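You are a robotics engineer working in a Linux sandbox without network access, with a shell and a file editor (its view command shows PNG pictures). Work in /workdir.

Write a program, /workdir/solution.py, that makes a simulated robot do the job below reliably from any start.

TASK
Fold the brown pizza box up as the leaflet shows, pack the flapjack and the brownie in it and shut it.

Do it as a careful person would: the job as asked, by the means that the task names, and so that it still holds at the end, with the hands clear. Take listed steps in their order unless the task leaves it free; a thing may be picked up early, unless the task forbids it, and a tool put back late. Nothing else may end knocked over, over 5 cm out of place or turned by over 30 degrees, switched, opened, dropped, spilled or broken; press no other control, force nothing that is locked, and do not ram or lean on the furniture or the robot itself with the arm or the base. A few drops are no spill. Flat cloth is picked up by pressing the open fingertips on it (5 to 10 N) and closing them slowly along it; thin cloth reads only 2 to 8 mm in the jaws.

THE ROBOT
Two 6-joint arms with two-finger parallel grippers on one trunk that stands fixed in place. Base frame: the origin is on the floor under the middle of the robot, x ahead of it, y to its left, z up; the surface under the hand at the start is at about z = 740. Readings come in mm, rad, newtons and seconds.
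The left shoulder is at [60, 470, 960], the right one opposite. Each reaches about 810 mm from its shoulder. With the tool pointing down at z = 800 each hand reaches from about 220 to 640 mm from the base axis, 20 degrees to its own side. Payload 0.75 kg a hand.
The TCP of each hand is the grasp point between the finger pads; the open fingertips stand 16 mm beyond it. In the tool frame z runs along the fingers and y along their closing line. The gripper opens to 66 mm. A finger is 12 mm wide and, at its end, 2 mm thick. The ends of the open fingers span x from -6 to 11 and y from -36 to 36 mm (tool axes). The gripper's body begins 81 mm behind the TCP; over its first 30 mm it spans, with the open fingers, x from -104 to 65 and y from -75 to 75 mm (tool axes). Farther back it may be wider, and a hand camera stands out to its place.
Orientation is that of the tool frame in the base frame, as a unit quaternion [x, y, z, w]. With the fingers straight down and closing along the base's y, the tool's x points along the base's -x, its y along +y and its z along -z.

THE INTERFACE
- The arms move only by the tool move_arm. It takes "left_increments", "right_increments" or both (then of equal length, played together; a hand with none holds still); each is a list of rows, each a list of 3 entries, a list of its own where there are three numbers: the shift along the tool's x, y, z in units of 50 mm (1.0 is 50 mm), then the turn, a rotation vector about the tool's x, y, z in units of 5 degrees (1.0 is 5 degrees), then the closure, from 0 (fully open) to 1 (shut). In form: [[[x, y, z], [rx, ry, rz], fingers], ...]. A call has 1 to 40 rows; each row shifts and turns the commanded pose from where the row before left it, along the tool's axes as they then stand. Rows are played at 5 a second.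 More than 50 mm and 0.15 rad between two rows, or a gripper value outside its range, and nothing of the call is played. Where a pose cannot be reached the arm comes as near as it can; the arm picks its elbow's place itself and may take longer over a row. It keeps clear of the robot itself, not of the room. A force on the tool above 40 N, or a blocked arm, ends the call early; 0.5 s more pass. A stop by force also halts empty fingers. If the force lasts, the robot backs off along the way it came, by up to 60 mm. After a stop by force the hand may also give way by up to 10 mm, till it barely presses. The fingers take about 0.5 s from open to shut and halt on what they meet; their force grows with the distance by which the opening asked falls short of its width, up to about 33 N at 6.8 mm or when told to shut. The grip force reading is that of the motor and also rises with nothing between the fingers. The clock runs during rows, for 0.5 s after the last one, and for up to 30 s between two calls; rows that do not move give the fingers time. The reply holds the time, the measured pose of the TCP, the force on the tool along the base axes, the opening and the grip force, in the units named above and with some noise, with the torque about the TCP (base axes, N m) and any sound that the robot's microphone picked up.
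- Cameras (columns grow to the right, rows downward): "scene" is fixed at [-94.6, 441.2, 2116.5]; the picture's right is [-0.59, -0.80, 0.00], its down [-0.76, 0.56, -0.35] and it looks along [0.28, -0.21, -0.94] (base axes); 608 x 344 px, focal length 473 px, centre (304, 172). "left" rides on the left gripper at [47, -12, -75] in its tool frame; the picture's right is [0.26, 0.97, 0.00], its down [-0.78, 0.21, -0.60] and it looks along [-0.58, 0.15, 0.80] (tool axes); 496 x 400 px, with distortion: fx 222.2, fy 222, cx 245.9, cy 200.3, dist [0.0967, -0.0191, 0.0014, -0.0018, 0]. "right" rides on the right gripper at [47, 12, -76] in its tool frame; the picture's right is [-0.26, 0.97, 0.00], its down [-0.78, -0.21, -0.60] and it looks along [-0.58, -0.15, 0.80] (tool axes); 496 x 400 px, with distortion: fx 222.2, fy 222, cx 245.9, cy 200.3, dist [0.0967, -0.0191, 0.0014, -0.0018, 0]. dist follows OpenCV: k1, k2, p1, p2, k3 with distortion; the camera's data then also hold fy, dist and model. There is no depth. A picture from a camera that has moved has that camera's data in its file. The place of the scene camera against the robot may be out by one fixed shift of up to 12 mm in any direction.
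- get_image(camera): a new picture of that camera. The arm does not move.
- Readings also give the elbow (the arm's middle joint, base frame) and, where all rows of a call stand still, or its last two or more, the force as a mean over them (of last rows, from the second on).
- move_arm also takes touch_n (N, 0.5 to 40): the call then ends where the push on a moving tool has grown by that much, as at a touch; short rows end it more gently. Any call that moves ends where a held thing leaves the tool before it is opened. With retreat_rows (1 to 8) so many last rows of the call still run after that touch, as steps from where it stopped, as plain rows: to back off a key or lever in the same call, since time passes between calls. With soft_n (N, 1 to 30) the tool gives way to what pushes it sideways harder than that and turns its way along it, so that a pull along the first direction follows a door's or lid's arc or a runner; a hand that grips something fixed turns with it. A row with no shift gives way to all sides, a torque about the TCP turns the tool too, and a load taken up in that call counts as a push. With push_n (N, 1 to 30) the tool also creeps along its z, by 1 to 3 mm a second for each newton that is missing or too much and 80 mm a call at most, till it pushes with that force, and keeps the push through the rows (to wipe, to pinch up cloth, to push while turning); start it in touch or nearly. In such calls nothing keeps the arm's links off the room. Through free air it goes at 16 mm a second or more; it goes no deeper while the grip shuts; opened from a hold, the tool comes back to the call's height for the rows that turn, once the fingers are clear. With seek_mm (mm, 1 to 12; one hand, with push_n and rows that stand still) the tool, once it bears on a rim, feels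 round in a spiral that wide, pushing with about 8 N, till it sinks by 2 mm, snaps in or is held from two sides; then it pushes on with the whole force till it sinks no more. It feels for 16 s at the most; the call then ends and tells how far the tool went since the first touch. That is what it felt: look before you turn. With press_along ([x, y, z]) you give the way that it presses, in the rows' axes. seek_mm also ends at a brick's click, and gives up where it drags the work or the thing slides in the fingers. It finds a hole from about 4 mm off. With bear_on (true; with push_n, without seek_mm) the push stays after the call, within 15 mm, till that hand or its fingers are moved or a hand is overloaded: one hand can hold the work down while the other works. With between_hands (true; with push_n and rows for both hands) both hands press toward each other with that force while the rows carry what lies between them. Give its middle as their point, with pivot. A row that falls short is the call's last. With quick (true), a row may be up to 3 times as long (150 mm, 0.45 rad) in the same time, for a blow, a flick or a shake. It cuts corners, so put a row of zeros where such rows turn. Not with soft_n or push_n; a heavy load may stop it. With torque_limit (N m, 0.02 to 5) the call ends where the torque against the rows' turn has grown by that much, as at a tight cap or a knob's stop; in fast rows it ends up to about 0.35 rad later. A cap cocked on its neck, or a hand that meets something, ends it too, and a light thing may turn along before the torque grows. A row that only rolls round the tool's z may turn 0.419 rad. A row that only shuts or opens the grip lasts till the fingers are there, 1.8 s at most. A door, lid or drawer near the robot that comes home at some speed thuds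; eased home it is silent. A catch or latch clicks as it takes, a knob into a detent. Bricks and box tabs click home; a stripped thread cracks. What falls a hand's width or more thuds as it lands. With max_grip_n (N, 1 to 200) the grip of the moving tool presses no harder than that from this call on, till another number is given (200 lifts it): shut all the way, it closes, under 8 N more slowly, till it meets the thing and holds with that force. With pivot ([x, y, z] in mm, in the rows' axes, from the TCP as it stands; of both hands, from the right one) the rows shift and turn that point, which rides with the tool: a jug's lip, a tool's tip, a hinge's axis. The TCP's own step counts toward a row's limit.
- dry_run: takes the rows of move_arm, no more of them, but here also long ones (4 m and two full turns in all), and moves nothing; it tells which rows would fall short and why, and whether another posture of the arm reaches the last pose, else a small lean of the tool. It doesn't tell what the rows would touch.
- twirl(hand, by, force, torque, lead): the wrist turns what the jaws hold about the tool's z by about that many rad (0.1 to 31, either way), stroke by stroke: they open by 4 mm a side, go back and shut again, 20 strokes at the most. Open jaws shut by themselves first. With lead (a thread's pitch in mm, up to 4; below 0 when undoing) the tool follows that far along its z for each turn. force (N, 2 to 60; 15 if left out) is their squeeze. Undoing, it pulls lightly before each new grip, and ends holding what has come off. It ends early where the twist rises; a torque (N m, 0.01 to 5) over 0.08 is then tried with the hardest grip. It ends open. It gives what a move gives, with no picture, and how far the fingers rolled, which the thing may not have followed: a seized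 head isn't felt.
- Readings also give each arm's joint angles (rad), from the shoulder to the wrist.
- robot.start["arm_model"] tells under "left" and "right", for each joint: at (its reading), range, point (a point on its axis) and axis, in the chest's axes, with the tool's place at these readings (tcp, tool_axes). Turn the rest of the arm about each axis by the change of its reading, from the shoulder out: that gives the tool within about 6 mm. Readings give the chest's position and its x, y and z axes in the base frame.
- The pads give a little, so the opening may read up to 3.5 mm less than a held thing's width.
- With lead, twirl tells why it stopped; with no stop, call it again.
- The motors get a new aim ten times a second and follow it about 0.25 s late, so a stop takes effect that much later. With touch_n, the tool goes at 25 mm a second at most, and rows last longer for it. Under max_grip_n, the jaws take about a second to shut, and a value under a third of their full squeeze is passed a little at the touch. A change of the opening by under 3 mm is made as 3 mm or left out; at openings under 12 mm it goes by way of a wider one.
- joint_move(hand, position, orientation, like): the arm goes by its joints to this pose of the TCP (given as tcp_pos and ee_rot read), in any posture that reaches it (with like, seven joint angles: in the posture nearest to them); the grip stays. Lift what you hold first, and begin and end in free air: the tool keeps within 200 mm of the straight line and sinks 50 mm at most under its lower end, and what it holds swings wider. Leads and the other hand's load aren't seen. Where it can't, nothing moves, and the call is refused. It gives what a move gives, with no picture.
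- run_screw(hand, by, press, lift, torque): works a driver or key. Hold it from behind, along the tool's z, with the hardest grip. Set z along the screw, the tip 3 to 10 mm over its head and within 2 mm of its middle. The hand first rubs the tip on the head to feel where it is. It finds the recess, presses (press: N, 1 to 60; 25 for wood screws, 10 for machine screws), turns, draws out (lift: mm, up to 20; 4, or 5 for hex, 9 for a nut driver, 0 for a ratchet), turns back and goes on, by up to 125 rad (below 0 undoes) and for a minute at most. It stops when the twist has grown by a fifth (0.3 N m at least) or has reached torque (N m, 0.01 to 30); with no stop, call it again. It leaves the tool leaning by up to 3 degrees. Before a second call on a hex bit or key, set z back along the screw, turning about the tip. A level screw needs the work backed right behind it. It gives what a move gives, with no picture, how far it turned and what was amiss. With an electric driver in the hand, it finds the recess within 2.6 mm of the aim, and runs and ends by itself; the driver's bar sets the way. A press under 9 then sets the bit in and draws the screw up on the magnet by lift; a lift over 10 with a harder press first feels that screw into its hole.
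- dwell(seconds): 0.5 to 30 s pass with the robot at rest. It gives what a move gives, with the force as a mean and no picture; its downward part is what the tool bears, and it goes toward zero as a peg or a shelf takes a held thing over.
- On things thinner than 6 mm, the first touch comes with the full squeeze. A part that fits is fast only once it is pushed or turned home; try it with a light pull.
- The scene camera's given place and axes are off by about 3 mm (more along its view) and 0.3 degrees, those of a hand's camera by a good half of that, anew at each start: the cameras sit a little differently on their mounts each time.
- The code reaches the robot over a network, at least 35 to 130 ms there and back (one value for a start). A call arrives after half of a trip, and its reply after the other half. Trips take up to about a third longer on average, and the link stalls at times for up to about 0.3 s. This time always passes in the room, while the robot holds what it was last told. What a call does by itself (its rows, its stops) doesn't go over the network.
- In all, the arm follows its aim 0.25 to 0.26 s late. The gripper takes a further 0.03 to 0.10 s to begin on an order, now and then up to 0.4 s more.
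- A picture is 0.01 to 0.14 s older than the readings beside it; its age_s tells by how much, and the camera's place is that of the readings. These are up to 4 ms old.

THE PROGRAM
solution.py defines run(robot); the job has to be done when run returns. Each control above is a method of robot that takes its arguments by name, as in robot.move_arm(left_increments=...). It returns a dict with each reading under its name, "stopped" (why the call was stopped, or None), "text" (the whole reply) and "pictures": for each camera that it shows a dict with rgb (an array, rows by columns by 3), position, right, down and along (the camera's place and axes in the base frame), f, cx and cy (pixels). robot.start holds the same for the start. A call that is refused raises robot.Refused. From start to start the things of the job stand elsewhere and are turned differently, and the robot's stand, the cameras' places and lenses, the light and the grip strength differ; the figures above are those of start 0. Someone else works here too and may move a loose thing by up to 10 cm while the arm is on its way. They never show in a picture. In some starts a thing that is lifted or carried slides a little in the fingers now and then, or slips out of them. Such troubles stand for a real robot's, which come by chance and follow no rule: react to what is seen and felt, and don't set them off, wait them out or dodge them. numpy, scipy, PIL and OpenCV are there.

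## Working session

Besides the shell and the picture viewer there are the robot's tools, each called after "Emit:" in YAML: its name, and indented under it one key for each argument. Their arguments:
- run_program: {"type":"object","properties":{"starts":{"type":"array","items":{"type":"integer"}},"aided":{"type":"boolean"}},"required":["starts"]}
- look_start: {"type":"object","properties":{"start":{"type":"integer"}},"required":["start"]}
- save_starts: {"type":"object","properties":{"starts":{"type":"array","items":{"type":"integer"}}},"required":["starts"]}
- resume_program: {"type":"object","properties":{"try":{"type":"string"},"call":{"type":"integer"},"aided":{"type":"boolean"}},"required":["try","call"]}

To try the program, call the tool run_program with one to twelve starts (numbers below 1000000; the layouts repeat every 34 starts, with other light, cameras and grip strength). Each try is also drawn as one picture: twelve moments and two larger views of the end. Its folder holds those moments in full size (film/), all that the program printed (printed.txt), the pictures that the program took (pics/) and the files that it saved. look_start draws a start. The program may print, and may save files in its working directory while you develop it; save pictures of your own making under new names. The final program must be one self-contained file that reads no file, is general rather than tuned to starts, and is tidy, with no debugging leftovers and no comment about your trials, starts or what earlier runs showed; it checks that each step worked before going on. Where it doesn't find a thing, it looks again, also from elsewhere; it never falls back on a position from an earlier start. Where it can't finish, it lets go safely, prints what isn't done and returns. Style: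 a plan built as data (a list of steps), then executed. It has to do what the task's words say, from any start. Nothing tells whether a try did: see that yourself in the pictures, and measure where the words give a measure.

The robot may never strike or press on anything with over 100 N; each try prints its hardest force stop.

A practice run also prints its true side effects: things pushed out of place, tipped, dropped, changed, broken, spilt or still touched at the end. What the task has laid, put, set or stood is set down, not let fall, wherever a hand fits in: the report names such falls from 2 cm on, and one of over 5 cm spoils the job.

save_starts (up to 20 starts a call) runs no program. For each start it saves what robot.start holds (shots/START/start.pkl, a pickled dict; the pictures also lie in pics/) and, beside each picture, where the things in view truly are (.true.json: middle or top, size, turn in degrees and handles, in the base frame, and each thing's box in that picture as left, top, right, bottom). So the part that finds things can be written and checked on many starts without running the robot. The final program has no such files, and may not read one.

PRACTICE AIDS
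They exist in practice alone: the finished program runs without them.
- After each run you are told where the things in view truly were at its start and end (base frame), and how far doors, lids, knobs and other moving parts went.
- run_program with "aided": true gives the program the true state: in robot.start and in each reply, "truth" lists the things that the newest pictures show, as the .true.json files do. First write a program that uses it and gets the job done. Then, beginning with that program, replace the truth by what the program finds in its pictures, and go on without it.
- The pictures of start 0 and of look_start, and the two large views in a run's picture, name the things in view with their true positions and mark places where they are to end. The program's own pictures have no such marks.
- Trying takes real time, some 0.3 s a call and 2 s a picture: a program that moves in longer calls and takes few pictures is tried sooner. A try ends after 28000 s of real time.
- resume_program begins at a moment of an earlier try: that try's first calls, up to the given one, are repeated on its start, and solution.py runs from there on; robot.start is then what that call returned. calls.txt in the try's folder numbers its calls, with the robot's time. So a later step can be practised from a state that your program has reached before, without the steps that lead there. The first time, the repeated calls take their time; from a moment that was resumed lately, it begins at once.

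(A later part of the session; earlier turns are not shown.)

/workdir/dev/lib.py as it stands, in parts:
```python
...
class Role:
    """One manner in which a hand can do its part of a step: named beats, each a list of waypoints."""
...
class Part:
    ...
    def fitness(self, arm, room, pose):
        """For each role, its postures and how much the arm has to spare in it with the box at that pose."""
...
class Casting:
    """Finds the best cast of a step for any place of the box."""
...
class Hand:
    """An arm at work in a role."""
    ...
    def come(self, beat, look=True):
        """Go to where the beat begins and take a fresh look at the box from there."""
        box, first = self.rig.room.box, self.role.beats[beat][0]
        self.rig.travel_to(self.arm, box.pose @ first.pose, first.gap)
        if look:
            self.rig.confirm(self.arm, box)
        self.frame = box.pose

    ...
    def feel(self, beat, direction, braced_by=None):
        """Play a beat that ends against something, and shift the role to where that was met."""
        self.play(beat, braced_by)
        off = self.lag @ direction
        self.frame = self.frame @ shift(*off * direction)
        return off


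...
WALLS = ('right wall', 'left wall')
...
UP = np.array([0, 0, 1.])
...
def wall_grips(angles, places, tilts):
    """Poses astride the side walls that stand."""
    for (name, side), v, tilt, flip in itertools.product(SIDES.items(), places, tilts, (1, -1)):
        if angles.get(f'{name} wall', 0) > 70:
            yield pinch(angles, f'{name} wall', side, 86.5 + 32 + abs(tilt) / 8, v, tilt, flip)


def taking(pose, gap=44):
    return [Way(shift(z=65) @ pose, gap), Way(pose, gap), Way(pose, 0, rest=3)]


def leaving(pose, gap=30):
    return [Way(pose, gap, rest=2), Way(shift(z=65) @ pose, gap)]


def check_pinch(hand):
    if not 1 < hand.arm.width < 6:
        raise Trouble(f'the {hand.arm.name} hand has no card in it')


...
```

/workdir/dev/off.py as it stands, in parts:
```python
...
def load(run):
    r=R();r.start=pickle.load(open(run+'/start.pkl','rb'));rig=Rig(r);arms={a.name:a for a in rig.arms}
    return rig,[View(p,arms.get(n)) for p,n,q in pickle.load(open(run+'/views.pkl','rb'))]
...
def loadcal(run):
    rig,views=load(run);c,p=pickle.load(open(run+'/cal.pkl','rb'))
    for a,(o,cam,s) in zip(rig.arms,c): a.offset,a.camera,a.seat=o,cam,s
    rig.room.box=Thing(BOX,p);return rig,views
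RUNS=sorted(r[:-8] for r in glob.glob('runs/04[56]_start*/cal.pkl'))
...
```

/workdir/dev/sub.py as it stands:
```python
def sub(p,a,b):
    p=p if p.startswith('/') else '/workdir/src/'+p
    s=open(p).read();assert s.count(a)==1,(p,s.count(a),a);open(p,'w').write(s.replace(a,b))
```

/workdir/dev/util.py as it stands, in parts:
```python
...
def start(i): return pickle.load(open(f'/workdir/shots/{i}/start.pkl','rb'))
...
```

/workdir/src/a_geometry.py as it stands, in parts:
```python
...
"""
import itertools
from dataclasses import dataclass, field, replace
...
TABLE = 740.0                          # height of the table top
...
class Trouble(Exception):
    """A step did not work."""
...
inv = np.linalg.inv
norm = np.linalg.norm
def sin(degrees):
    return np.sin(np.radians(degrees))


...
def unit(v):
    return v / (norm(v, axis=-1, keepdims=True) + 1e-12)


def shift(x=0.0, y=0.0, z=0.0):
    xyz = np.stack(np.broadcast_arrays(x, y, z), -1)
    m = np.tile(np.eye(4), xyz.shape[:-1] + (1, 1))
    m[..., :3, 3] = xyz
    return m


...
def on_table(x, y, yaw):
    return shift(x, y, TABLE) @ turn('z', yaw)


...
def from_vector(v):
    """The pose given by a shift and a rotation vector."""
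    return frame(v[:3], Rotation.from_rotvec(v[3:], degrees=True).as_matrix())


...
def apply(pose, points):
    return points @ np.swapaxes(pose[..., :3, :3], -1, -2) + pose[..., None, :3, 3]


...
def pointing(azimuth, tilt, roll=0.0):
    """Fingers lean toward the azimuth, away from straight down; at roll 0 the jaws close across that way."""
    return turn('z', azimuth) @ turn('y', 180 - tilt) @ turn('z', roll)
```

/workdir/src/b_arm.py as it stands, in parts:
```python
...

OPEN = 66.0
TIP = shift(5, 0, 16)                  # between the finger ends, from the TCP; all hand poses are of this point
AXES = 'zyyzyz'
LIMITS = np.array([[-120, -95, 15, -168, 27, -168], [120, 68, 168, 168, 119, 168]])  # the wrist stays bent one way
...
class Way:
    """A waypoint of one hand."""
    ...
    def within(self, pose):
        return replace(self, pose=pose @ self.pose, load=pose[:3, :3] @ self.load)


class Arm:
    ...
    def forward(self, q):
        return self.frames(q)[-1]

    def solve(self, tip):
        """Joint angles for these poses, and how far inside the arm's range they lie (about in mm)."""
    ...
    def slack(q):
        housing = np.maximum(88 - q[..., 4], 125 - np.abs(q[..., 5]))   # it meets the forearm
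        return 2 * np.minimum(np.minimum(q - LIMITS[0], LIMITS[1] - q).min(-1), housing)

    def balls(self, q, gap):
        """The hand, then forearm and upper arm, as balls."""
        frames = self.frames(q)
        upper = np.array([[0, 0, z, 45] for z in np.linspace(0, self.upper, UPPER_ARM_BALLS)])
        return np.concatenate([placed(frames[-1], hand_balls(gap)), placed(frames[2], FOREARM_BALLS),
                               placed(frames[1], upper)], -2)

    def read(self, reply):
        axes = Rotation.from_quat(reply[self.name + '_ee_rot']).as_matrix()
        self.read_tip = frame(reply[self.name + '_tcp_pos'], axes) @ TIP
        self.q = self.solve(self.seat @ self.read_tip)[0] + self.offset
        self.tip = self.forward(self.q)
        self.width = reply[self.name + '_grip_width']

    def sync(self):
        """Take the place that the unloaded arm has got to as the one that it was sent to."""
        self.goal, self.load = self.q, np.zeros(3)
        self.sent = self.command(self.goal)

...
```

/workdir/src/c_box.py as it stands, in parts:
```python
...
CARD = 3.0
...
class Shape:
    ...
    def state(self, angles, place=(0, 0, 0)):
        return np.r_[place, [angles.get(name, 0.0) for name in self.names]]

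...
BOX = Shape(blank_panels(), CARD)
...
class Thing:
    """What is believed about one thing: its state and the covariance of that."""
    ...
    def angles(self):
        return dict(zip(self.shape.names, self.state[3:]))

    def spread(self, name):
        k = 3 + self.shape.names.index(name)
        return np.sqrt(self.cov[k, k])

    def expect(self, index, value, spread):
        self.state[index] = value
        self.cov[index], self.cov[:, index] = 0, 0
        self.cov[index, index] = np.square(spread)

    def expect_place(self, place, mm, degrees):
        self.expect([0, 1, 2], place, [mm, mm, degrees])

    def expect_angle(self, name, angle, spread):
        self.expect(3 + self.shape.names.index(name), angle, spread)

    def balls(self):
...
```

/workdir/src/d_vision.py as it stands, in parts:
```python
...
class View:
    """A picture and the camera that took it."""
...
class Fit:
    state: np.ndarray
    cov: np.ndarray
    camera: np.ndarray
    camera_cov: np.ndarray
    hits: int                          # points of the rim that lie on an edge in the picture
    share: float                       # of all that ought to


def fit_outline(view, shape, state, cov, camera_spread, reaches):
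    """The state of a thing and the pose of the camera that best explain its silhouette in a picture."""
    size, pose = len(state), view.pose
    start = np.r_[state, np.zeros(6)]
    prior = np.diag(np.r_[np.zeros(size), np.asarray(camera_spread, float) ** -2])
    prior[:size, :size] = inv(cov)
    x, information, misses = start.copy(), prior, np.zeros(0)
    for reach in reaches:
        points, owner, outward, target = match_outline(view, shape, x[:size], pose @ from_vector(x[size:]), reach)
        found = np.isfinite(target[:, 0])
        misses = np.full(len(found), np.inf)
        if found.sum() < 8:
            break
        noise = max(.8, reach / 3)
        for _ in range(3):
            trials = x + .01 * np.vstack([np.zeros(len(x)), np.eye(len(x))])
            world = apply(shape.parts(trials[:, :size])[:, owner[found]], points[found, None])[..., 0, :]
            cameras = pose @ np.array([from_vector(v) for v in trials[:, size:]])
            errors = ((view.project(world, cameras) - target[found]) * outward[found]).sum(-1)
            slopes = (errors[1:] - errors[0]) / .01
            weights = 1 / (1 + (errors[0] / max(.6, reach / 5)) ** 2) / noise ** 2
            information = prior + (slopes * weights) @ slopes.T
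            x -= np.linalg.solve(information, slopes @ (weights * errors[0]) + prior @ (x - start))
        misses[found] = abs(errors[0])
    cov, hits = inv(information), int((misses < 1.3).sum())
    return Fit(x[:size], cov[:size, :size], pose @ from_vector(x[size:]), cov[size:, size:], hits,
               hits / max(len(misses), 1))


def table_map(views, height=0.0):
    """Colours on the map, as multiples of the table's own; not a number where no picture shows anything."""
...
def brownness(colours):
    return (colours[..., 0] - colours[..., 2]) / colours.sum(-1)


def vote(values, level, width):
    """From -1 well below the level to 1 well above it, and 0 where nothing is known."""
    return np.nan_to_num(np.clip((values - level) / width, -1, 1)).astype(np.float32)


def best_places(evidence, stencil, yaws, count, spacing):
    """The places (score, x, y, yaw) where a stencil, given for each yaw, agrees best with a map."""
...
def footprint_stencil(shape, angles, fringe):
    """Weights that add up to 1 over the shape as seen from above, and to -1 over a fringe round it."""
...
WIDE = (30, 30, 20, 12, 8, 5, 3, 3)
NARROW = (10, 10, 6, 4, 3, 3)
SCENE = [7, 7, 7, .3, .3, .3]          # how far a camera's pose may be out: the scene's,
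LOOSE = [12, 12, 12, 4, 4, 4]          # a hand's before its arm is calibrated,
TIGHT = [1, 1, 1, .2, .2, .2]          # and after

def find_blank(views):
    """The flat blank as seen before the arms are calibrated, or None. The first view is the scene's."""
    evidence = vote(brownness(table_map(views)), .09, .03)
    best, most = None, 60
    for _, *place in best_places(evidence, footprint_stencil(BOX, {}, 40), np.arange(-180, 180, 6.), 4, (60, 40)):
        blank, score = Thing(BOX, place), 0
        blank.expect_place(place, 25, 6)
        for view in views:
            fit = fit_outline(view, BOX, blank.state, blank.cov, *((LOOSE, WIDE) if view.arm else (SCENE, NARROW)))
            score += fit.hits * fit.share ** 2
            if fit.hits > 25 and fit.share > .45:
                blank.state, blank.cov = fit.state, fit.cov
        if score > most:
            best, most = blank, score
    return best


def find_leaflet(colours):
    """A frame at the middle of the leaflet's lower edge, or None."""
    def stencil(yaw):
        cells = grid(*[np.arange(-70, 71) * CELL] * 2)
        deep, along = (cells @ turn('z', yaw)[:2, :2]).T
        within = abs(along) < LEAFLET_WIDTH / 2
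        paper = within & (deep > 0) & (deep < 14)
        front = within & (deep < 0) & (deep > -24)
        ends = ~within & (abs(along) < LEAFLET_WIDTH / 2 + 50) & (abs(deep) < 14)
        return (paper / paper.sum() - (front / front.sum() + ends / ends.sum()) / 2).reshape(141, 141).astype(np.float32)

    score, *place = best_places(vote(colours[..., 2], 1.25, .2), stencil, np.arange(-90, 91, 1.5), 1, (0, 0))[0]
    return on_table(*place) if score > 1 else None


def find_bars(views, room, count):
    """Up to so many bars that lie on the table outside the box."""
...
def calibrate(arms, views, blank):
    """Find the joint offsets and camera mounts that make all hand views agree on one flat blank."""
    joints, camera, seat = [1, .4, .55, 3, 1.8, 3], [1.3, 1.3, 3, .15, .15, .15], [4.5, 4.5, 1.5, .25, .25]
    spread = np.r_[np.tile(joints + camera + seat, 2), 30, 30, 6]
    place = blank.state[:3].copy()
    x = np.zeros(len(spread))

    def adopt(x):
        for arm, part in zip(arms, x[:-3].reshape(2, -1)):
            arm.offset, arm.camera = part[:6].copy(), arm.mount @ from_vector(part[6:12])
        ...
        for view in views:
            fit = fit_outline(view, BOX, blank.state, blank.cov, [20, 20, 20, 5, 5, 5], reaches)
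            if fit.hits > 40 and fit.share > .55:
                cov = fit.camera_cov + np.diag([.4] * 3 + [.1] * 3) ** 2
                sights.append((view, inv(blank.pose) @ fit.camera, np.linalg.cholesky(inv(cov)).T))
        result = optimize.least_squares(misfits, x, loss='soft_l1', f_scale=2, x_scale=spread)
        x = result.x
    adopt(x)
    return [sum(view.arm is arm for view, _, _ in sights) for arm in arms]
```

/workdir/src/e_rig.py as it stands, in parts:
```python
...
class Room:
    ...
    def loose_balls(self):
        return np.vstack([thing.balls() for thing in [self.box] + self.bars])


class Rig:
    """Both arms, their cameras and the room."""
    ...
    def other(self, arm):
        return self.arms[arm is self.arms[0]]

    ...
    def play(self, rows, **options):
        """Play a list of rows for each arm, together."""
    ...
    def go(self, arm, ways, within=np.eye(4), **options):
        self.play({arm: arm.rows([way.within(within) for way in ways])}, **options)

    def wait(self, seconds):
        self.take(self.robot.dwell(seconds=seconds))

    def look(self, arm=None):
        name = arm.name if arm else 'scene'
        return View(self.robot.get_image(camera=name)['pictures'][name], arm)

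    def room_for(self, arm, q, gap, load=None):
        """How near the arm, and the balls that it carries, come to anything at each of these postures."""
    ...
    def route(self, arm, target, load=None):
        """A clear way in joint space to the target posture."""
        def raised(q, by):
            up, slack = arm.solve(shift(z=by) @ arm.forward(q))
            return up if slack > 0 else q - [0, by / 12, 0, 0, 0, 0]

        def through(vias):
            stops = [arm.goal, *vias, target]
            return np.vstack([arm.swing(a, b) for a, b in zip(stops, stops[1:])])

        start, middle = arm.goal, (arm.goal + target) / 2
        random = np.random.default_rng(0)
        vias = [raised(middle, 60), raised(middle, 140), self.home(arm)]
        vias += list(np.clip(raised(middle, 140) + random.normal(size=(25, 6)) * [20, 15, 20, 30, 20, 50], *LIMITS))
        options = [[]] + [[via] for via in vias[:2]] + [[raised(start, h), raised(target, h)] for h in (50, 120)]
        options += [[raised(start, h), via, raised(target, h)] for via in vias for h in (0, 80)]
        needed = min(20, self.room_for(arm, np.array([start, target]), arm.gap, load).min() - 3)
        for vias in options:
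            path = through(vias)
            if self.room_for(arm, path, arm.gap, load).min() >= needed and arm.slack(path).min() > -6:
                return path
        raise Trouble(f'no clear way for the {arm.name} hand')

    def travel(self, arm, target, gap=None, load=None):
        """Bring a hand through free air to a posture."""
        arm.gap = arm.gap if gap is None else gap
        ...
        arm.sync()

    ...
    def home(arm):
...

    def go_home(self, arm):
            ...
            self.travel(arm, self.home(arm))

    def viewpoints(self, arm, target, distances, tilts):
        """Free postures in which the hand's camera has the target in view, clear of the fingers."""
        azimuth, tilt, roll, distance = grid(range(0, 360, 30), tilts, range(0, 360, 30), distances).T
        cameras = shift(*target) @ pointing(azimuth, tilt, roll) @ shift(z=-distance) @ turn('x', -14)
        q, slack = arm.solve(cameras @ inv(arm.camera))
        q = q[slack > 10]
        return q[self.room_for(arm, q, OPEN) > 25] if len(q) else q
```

```bash
cd /workdir; cat > /tmp/s.py <<'E'
from sub import sub
s=open('/workdir/src/d_vision.py').read();a=s.index('def find_blank');b=s.index('def find_leaflet')
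s=s[:a]+'''def find_box(views, angles, yaws, hand_spread):
    """The box, folded by these angles, or None. The first view is the scene's."""
    evidence = vote(brownness(table_map(views)), .09, .03)
    best, most = None, 60
    for _, *place in best_places(evidence, footprint_stencil(BOX, angles, 40), yaws, 4, (60, 40)):
        box, score = Thing(BOX, place), 0
        box.expect_place(place, 25, 6)
        box.expect_angles({name: angle for name, angle in angles.items() if angle}, 3)
        for view in views:
            fit = fit_outline(view, BOX, box.state, box.cov, *((hand_spread, WIDE) if view.arm else (SCENE, NARROW)))
            score += fit.hits * fit.share ** 2
            if fit.hits > 25 and fit.share > .45:
                box.state, box.cov = fit.state, fit.cov
        if score > most:
            best, most = box, score
    return best


'''+s[b:]
open('/workdir/src/d_vision.py','w').write(s)
sub('d_vision.py','''    hits: int                          # points of the rim that lie on an edge in the picture
    share: float                       # of all that ought to
''','''    due: int                           # points of the rim that ought to lie on an edge in the picture
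    hits: int                          # those that do

    @property
    def share(self):
        return self.hits / max(self.due, 1)
''')
sub('d_vision.py','''    cov, hits = inv(information), int((misses < 1.3).sum())
    return Fit(x[:size], cov[:size, :size], pose @ from_vector(x[size:]), cov[size:, size:], hits,
               hits / max(len(misses), 1))
''','''    cov = inv(information)
    return Fit(x[:size], cov[:size, :size], pose @ from_vector(x[size:]), cov[size:, size:], len(misses),
               int((misses < 1.3).sum()))
''')
sub('d_vision.py','''    """Find the joint offsets and camera mounts that make all hand views agree on one flat blank."""''','''    """Find the joint offsets and camera mounts that make all hand views agree on one flat blank. Tells whether they do."""''')
sub('d_vision.py','''    return [sum(view.arm is arm for view, _, _ in sights) for arm in arms]
''','''    agree = [view.arm for view in views if fit_outline(view, BOX, blank.state, blank.cov, TIGHT, (3, 3)).share > .6]
    return len(agree) >= .75 * len(views) and all(agree.count(arm) >= 4 for arm in arms)
''')
sub('c_box.py','''    def spread(self, name):
        k = 3 + self.shape.names.index(name)
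        return np.sqrt(self.cov[k, k])

''','')
sub('c_box.py','''    def expect_angle(self, name, angle, spread):
        self.expect(3 + self.shape.names.index(name), angle, spread)
''','''    def expect_angles(self, angles, spread):
        for name, angle in angles.items():
            self.expect(3 + self.shape.names.index(name), angle, spread)

    def loosen(self, mm, degrees):
        self.expect_place(self.state[:3], mm, degrees)
''')
sub('e_rig.py','''        for vias in options:
            path = through(vias)
            if self.room_for(arm, path, arm.gap, load).min() >= needed and arm.slack(path).min() > -6:''','''        slack = min(0, arm.slack(start), arm.slack(target)) - 6
        for vias in options:
            path = through(vias)
            if self.room_for(arm, path, arm.gap, load).min() >= needed and arm.slack(path).min() > slack:''')
sub('e_rig.py','''    def viewpoints(self''','''    def withdraw(self):
        """Let go, draw the fingers back the way they point, and take both arms home."""
        for arm in sorted(self.arms, key=lambda arm: -arm.tip[2, 3]):
            if self.room_for(arm, arm.q[None], arm.gap)[0] < 15:
                gap = min(OPEN, arm.width + 8) if arm.width > 30 else 24 * (arm.width > 1)
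                for back in (shift(z=25) @ arm.tip @ shift(z=-65), shift(z=70) @ arm.tip, arm.tip @ shift(z=-40)):
                    if arm.solve(back)[1] > -8:
                        self.go(arm, [Way(arm.tip, gap, rest=2), Way(back, gap, pace=12)], max_grip_n=FULL_GRIP)
                        break
        for arm in sorted(self.arms, key=lambda arm: -arm.tip[2, 3]):
            self.go_home(arm)

    def confirm(self, arm, thing):
        """Correct a thing's place by what the hand's camera shows of it now."""
        thing.loosen(4, 1.5)
        fit = fit_outline(self.look(arm), thing.shape, thing.state, thing.cov, TIGHT, NARROW)
        if fit.due >= 20:
            if fit.share < .45:
                raise Trouble('a thing is not where it was')
            thing.state, thing.cov = fit.state, fit.cov

    def look_over(self, target, aside=(0, 0), height=340):
        """A view of the target from as nearly above it, or above a point beside it, as a hand can get."""
        options = []
        for arm in self.arms:
            q = self.viewpoints(arm, target, [height, height + 70], [0, 10, 20, 32, 45])
            off = norm((arm.forward(q) @ arm.camera)[:, :2, 3] - target[:2] - aside, axis=1)
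            options += zip(off + norm(q - arm.goal, axis=1) / 3, itertools.repeat(arm), q)
        if not options:
            raise Trouble('no place to look from')
        _, arm, q = min(options, key=lambda option: option[0])
        self.go_home(self.other(arm))
        self.travel(arm, q, OPEN)
        view = self.look(arm)
        self.go_home(arm)
        return view

    def viewpoints(self''')
sub('b_arm.py','OPEN = 66.0\n','OPEN = 66.0\nFULL_GRIP = 200\n')
E
./py /tmp/s.py
cat > src/i_look.py <<'E'


# ---------------------------------------------------------------- keeping track of the things

ASIDE = [(0, 0), (-130, 0), (0, 130), (0, -130)]       # where to look from, one after another
WORK_MIDDLE = np.array([400, 100, TABLE])


def varied(postures, count, start):
    """So many postures that differ as much as can be, in a handy order."""
    weight = np.array([2, 2, 2, 1, 1.5, .7])
    chosen = [postures[norm(postures - start, axis=1).argmin()]]
    while len(chosen) < count:
        chosen.append(postures[cdist(postures * weight, np.array(chosen) * weight).min(1).argmax()])
    tours = [[chosen[0], *rest] for rest in itertools.permutations(chosen[1:])]
    return min(tours, key=lambda tour: norm(np.diff(tour, axis=0), axis=1).sum())


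def look_around(rig, target, count):
    """Views of the target, so many from each hand."""
    views = []
    for arm in rig.arms:
        for far in range(380, 700, 50):
            postures = rig.viewpoints(arm, target, [far, far + 60], [0, 15, 28, 40, 50])
            if len(postures) > 60:
                break
        for q in varied(postures, count, arm.goal) if len(postures) else []:
            with suppress(Trouble):
                rig.travel(arm, q, OPEN)
                views.append(rig.look(arm))
        rig.go_home(arm)
    return views


def survey(rig):
    """Find the blank, calibrate both arms on it, and find the leaflet and the bars."""
    room, pictures = rig.room, rig.robot.start['pictures']
    first = [View(pictures['scene'])] + [View(pictures[arm.name], arm) for arm in rig.arms]
    for arm in sorted(rig.arms, key=lambda arm: -arm.tip[2, 3]):
        rig.go_home(arm)
    for attempt in range(3):
        scene = rig.look()
        views = look_around(rig, WORK_MIDDLE, 2) if attempt else first
        room.box = find_box([scene] + views, {}, np.arange(-180, 180, 6.), LOOSE)
        if room.box:
            views = look_around(rig, apply(room.box.pose, np.array([[0, 20, 0]]))[0], 6)
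            if calibrate(rig.arms, views, room.box):
                room.leaflet = find_leaflet(table_map([scene] + views))
                if room.leaflet is not None:
                    break
    else:
        raise Trouble('the blank and the leaflet were not both found')
    for arm in rig.arms:
        arm.reread()
    room.bars = seek_bars(rig, [scene] + views, 2)


def seek_bars(rig, views, count):
    """So many bars that lie outside the box. Looks along the table till it has them."""
    for along in (-400, -150, 100, 350, None):
        bars = find_bars(views, rig.room, count)
        if len(bars) == count:
            return bars
        if along is not None:
            views = views + [rig.look_over(apply(rig.room.leaflet, np.array([[-230, along, 0]]))[0], height=400)]
    raise Trouble('a bar was not found')


def seek_box(rig, guesses):
    """Find the box anew, folded as in one of the guesses."""
    box = rig.room.box
    for aside in ASIDE:
        views = [rig.look(), rig.look_over(apply(box.pose, np.array([[0, 60, 0]]))[0], aside, 450)]
        for guess in guesses:
            found = find_box(views, box.angles | guess, box.state[2] + np.arange(-60, 61, 6.), TIGHT)
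            if found:
                box.expect_place(found.state[:3], 8, 3)
                return
    raise Trouble('the box was not found')


def inspect(rig, guesses, focus=(0, 0)):
    """Find out by looking where the box lies, which guess about its angles holds, and how large they are."""
    box = rig.room.box
    for attempt in range(2):
        beliefs, scores = [], np.zeros(len(guesses))
        for guess in guesses:
            belief = Thing(BOX, box.state[:3])
            belief.loosen(10, 3)
            belief.expect_angles({name: angle for name, angle in box.angles.items() if abs(angle) > 3}, 3)
            belief.expect_angles(guess, 12)
            beliefs.append(belief)
        for aside in ASIDE[:3]:
            view = rig.look_over(apply(box.pose, np.array([[*focus, 0]]))[0], aside)
            fits = [fit_outline(view, BOX, belief.state, belief.cov, TIGHT, WIDE[2:]) for belief in beliefs]
            if max(fit.share for fit in fits) < .6:
                continue
            for belief, fit in zip(beliefs, fits):
                belief.state, belief.cov = fit.state, fit.cov
            scores += [2 * fit.hits - fit.due for fit in fits]
            best = beliefs[scores.argmax()]
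            rivals = [score for score, belief in zip(scores, beliefs) if abs(belief.state - best.state).max() > 25]
            if scores.max() > max(rivals, default=0) + 10:
                break
        if scores.max() > 0:
            box.state, box.cov = best.state, best.cov
            return
        if attempt == 0:
            seek_box(rig, guesses)
    raise Trouble('the box does not look as it should')
E
cat > src/j_move.py <<'E'


# ---------------------------------------------------------------- moving the box


class Slide(Step):
    """Take the box by a side wall, or press on the flat blank with both fingertips, and slide it along a path."""
    order = ('take', 'leave')
    touched = WALLS

    def parts(self, angles):
        grips = list(wall_grips(angles, (-45, 0, 45), (-40, -20, 0, 20, 40)))
        return [map(self.pinching, grips) if grips else self.dragging()]

    @staticmethod
    def pinching(grip):
        return Role({'take': taking(grip) + [Way(shift(z=2) @ grip, 0)], 'leave': leaving(grip)},
                    cost=4 * (1 + grip[2, 2]) * 5 + abs(grip[1, 3]) / 20)

    @staticmethod
    def dragging():
        for v, azimuth, tilt, roll in itertools.product((-35, 35, 235), range(0, 360, 30), (15, 30, 45), (0, 180)):
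            above, near, on = (shift(0, v, z + 5 * sin(tilt)) @ pointing(azimuth, tilt, roll) for z in (70, CARD + 9, CARD))
            yield Role({'take': [Way(above), Way(near), Way(on, load=(0, 0, -3), pace=3), Way(on, load=(0, 0, -14), rest=1)],
                        'leave': [Way(on), Way(near, pace=5), Way(above)]}, cost=abs(tilt - 30) / 6 + v / 60)

    def leg(self, rig, path):
        """The hand and the role that get farthest along the path, and how far."""
        part, options = Casting(rig, self, rig.room.box.angles).lead, []
        for arm in rig.arms:
            q, spare = map(np.array, zip(*(part.fitness(arm, rig.room, on_table(*place)) for place in path)))
            spare[1:][abs(np.diff(q, axis=0)).max((2, 3)) > 60] = -1
            spare = np.minimum.accumulate(spare)
            for role, own in zip(part.roles, spare.T):
                count = (own > 3).sum()
                options.append((count, min(own[count - 1], 15) - role.cost, arm, role))
        count, _, arm, role = max(options, key=lambda option: option[:2])
        if count < 2:
            raise Trouble('no hand can move the box')
        return Hand(rig, arm, role), count

    def along(self, rig, path):
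        box = rig.room.box
        hand, count = self.leg(rig, path)
        hand.come('take')
        held = hand.role.beats['take'][-1]
        if held.gap:
            hand.feel('take', UP)
        else:
            hand.play('take')
            check_pinch(hand)
        held = held.within(inv(box.pose) @ hand.frame)
        ways = []
        for before, place in zip(path, path[1:count]):
            way = held.within(on_table(*place))
            heading = unit((way.pose - on_table(*before) @ held.pose)[:3, 3])
            ways.append(replace(way, load=way.load - .3 * way.load[2] * heading, pace=16))
        rig.go(hand.arm, ways)
        hand.frame = on_table(*path[count - 1]) @ inv(box.pose) @ hand.frame
        box.expect_place(path[count - 1], 10, 3)
        hand.play('leave')
E
sed -i 's/^import itertools$/import itertools\nfrom contextlib import suppress/' src/a_geometry.py
cat > /tmp/s.py <<'E'
from sub import sub
sub('b_arm.py','''        self.q = self.solve(self.seat @ self.read_tip)[0] + self.offset
        self.tip = self.forward(self.q)
        self.width = reply[self.name + '_grip_width']
''','''        self.q = self.solve(self.seat @ self.read_tip)[0] + self.offset
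        self.tip = self.forward(self.q)
        self.width = reply[self.name + '_grip_width']
''')
sub('i_look.py','''    for arm in rig.arms:
        arm.reread()
''','''    rig.wait(.5)
    for arm in rig.arms:
        arm.sync()
''')
sub('e_rig.py','''        return np.vstack([thing.balls() for thing in [self.box] + self.bars])''','''        return np.vstack([[0, 0, 0, 0]] + [thing.balls() for thing in [self.box] + self.bars if thing])''')
E
./py /tmp/s.py; dev/b.sh; cat > /tmp/t.py <<'E'
from off import *
class Fake:
    def __init__(s,st): s.start=st
for i in range(34):
    rig=Rig(Fake(util.start(i)));out=[]
    for a in sorted(rig.arms,key=lambda a:-a.tip[2,3]):
        try: p=rig.route(a,rig.home(a));out.append((len(p),round(a.forward(p)[:,2,3].min()-a.tip[2,3]),round(a.tip[2,3])));a.q=a.goal=rig.home(a)
        except Trouble as e: out.append(str(e))
    print(i,*out,end=' ; ')
for r in RUNS[:4]:
    rig,views=loadcal(r);views=[v for v in views if v.arm][2:]
    print(r,calibrate(rig.arms,views,rig.room.box),[round(fit_outline(v,BOX,rig.room.box.state,rig.room.box.cov,TIGHT,(3,3)).share,2) for v in views])
E
./py /tmp/t.py
```

```text
0 (11, 22, 1001) (7, 28, 988) ; 1 (10, 21, 1012) (8, 29, 965) ; 2 (9, 17, 1042) (11, 25, 964) ; 3 (8, 19, 1037) (11, 22, 1003) ; 4 (5, 31, 1001) (8, 32, 918) ; 5 (7, 30, 985) (10, 25, 968) ; 6 (7, 16, 1051) (12, 26, 960) ; 7 (5, 30, 1005) (7, 37, 914) ; 8 (5, 38, 980) (7, 32, 948) ; 9 (6, 26, 1008) (16, 26, 925) ; 10 (6, 39, 954) (12, 26, 953) ; 11 (4, 33, 1039) (8, 32, 917) ; 12 (5, 24, 1033) (13, 25, 953) ; 13 (7, 31, 958) (6, 34, 955) ; 14 (10, 22, 999) (7, 31, 969) ; 15 (5, 32, 1027) (11, 25, 970) ; 16 (11, 20, 1016) (10, 23, 978) ; 17 (5, 35, 1010) (12, 25, 951) ; 18 (7, 20, 1042) (12, 22, 992) ; 19 (7, 35, 971) (11, 29, 918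) ; 20 (11, 22, 992) (8, 28, 975) ; 21 (4, 36, 1021) (8, 31, 920) ; 22 (4, 35, 1013) (15, 24, 970) ; 23 (5, 30, 1028) (13, 26, 955) ; 24 (7, 15, 1054) (14, 17, 1034) ; 25 (6, 37, 960) (8, 31, 920) ; 26 (12, 16, 1045) (7, 29, 993) ; 27 (17, 17, 1033) (5, 35, 981) ; 28 (10, 19, 1021) (9, 19, 1019) ; 29 (4, 36, 1034) (15, 26, 948) ; 30 (10, 21, 1012) (8, 24, 1007) ; 31 (4, 30, 1045) (7, 29, 970) ; 32 (4, 31, 1031) (8, 32, 915) ; 33 (5, 23, 1056) (14, 18, 1016) ; runs/045_start24 True [1.0, 0.99, 0.99, 1.0, 0.99, 0.99, 1.0, 1.0, 1.0, 0.99, 1.0, 1.0]
runs/045_start7 True [0.97, 0.94, 0.99, 0.99, 0.94, 0.95, 1.0, 1.0, 0.99, 0.99, 1.0, 0.99]
runs/046_start0 True [0.94, 0.87, 0.92, 0.94, 0.95, 0.99, 0.95, 0.94, 0.9, 0.95, 0.98, 0.92]
runs/046_start1 True [0.97, 1.0, 0.94, 0.94, 0.98, 1.0, 0.97, 0.98, 0.99, 0.97, 0.96, 0.97]
```

```bash
cd /workdir && ls -la . src dev && wc -l src/* && cat dev/b.sh
```

```text
.:
total 128
drwxr-xr-x  8 agent agent  4096 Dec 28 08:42 .
drwxr-xr-x 22 root  root   4096 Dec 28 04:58 ..
drwxr-xr-x  2 agent agent  4096 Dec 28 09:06 dev
-rw-r--r--  1 agent agent     0 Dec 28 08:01 log.txt
drwxr-xr-x  2 agent agent  4096 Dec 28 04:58 pics
-rwxr-xr-x  1 agent agent    79 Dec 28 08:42 py
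drwxr-xr-x 58 agent agent  4096 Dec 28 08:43 runs
drwxr-xr-x 36 agent agent  4096 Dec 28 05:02 shots
-rw-r--r--  1 agent agent 82269 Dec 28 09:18 solution.py
drwxr-xr-x  2 agent agent  4096 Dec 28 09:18 src
drwxr-xr-x  3 agent agent  4096 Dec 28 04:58 start0

dev:
total 176
drwxr-xr-x 2 agent agent  4096 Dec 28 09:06 .
drwxr-xr-x 8 agent agent  4096 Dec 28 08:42 ..
-rw-r--r-- 1 agent agent  3786 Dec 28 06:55 arm.py
-rwxr-xr-x 1 agent agent   173 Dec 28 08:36 b.sh
-rw-r--r-- 1 agent agent   498 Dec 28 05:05 base.py
-rw-r--r-- 1 agent agent  1854 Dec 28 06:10 exp.py
-rw-r--r-- 1 agent agent  3919 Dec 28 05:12 flatfit.py
-rw-r--r-- 1 agent agent  3307 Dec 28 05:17 kin.py
-rwxr-xr-x 1 agent agent   214 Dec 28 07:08 lg.sh
-rw-r--r-- 1 agent agent 82269 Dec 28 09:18 lib.py
-rwxr-xr-x 1 agent agent    86 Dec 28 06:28 mk.sh
-rw-r--r-- 1 agent agent   713 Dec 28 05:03 mont.py
-rw-r--r-- 1 agent agent  2043 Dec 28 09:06 off.py
-rw-r--r-- 1 agent agent 21882 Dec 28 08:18 ops0.py
-rw-r--r-- 1 agent agent  9676 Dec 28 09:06 rooms.pkl
-rw-r--r-- 1 agent agent   161 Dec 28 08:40 sub.py
-rw-r--r-- 1 agent agent   906 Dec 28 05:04 util.py

src:
total 112
drwxr-xr-x 2 agent agent  4096 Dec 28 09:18 .
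drwxr-xr-x 8 agent agent  4096 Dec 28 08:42 ..
-rw-r--r-- 1 agent agent  3049 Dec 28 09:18 a_geometry.py
-rw-r--r-- 1 agent agent  9034 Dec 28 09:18 b_arm.py
-rw-r--r-- 1 agent agent  5757 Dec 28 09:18 c_box.py
-rw-r--r-- 1 agent agent 14734 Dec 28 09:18 d_vision.py
-rw-r--r-- 1 agent agent  8391 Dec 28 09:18 e_rig.py
-rw-r--r-- 1 agent agent  7806 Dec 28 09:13 f_roles.py
-rw-r--r-- 1 agent agent 20607 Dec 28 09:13 g_steps.py
-rw-r--r-- 1 agent agent  5223 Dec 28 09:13 h_plan.py
-rw-r--r-- 1 agent agent  4837 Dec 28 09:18 i_look.py
-rw-r--r-- 1 agent agent  2831 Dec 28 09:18 j_move.py
  114 src/a_geometry.py
  189 src/b_arm.py
  132 src/c_box.py
  299 src/d_vision.py
  174 src/e_rig.py
  160 src/f_roles.py
  445 src/g_steps.py
   98 src/h_plan.py
  111 src/i_look.py
   61 src/j_move.py
 1783 total
#!/bin/bash
# build lib.py (for offline tests) and solution.py (with optional experiment tail)
cd /workdir; cat src/[a-z]_*.py > dev/lib.py; cat dev/lib.py $@ > solution.py
```

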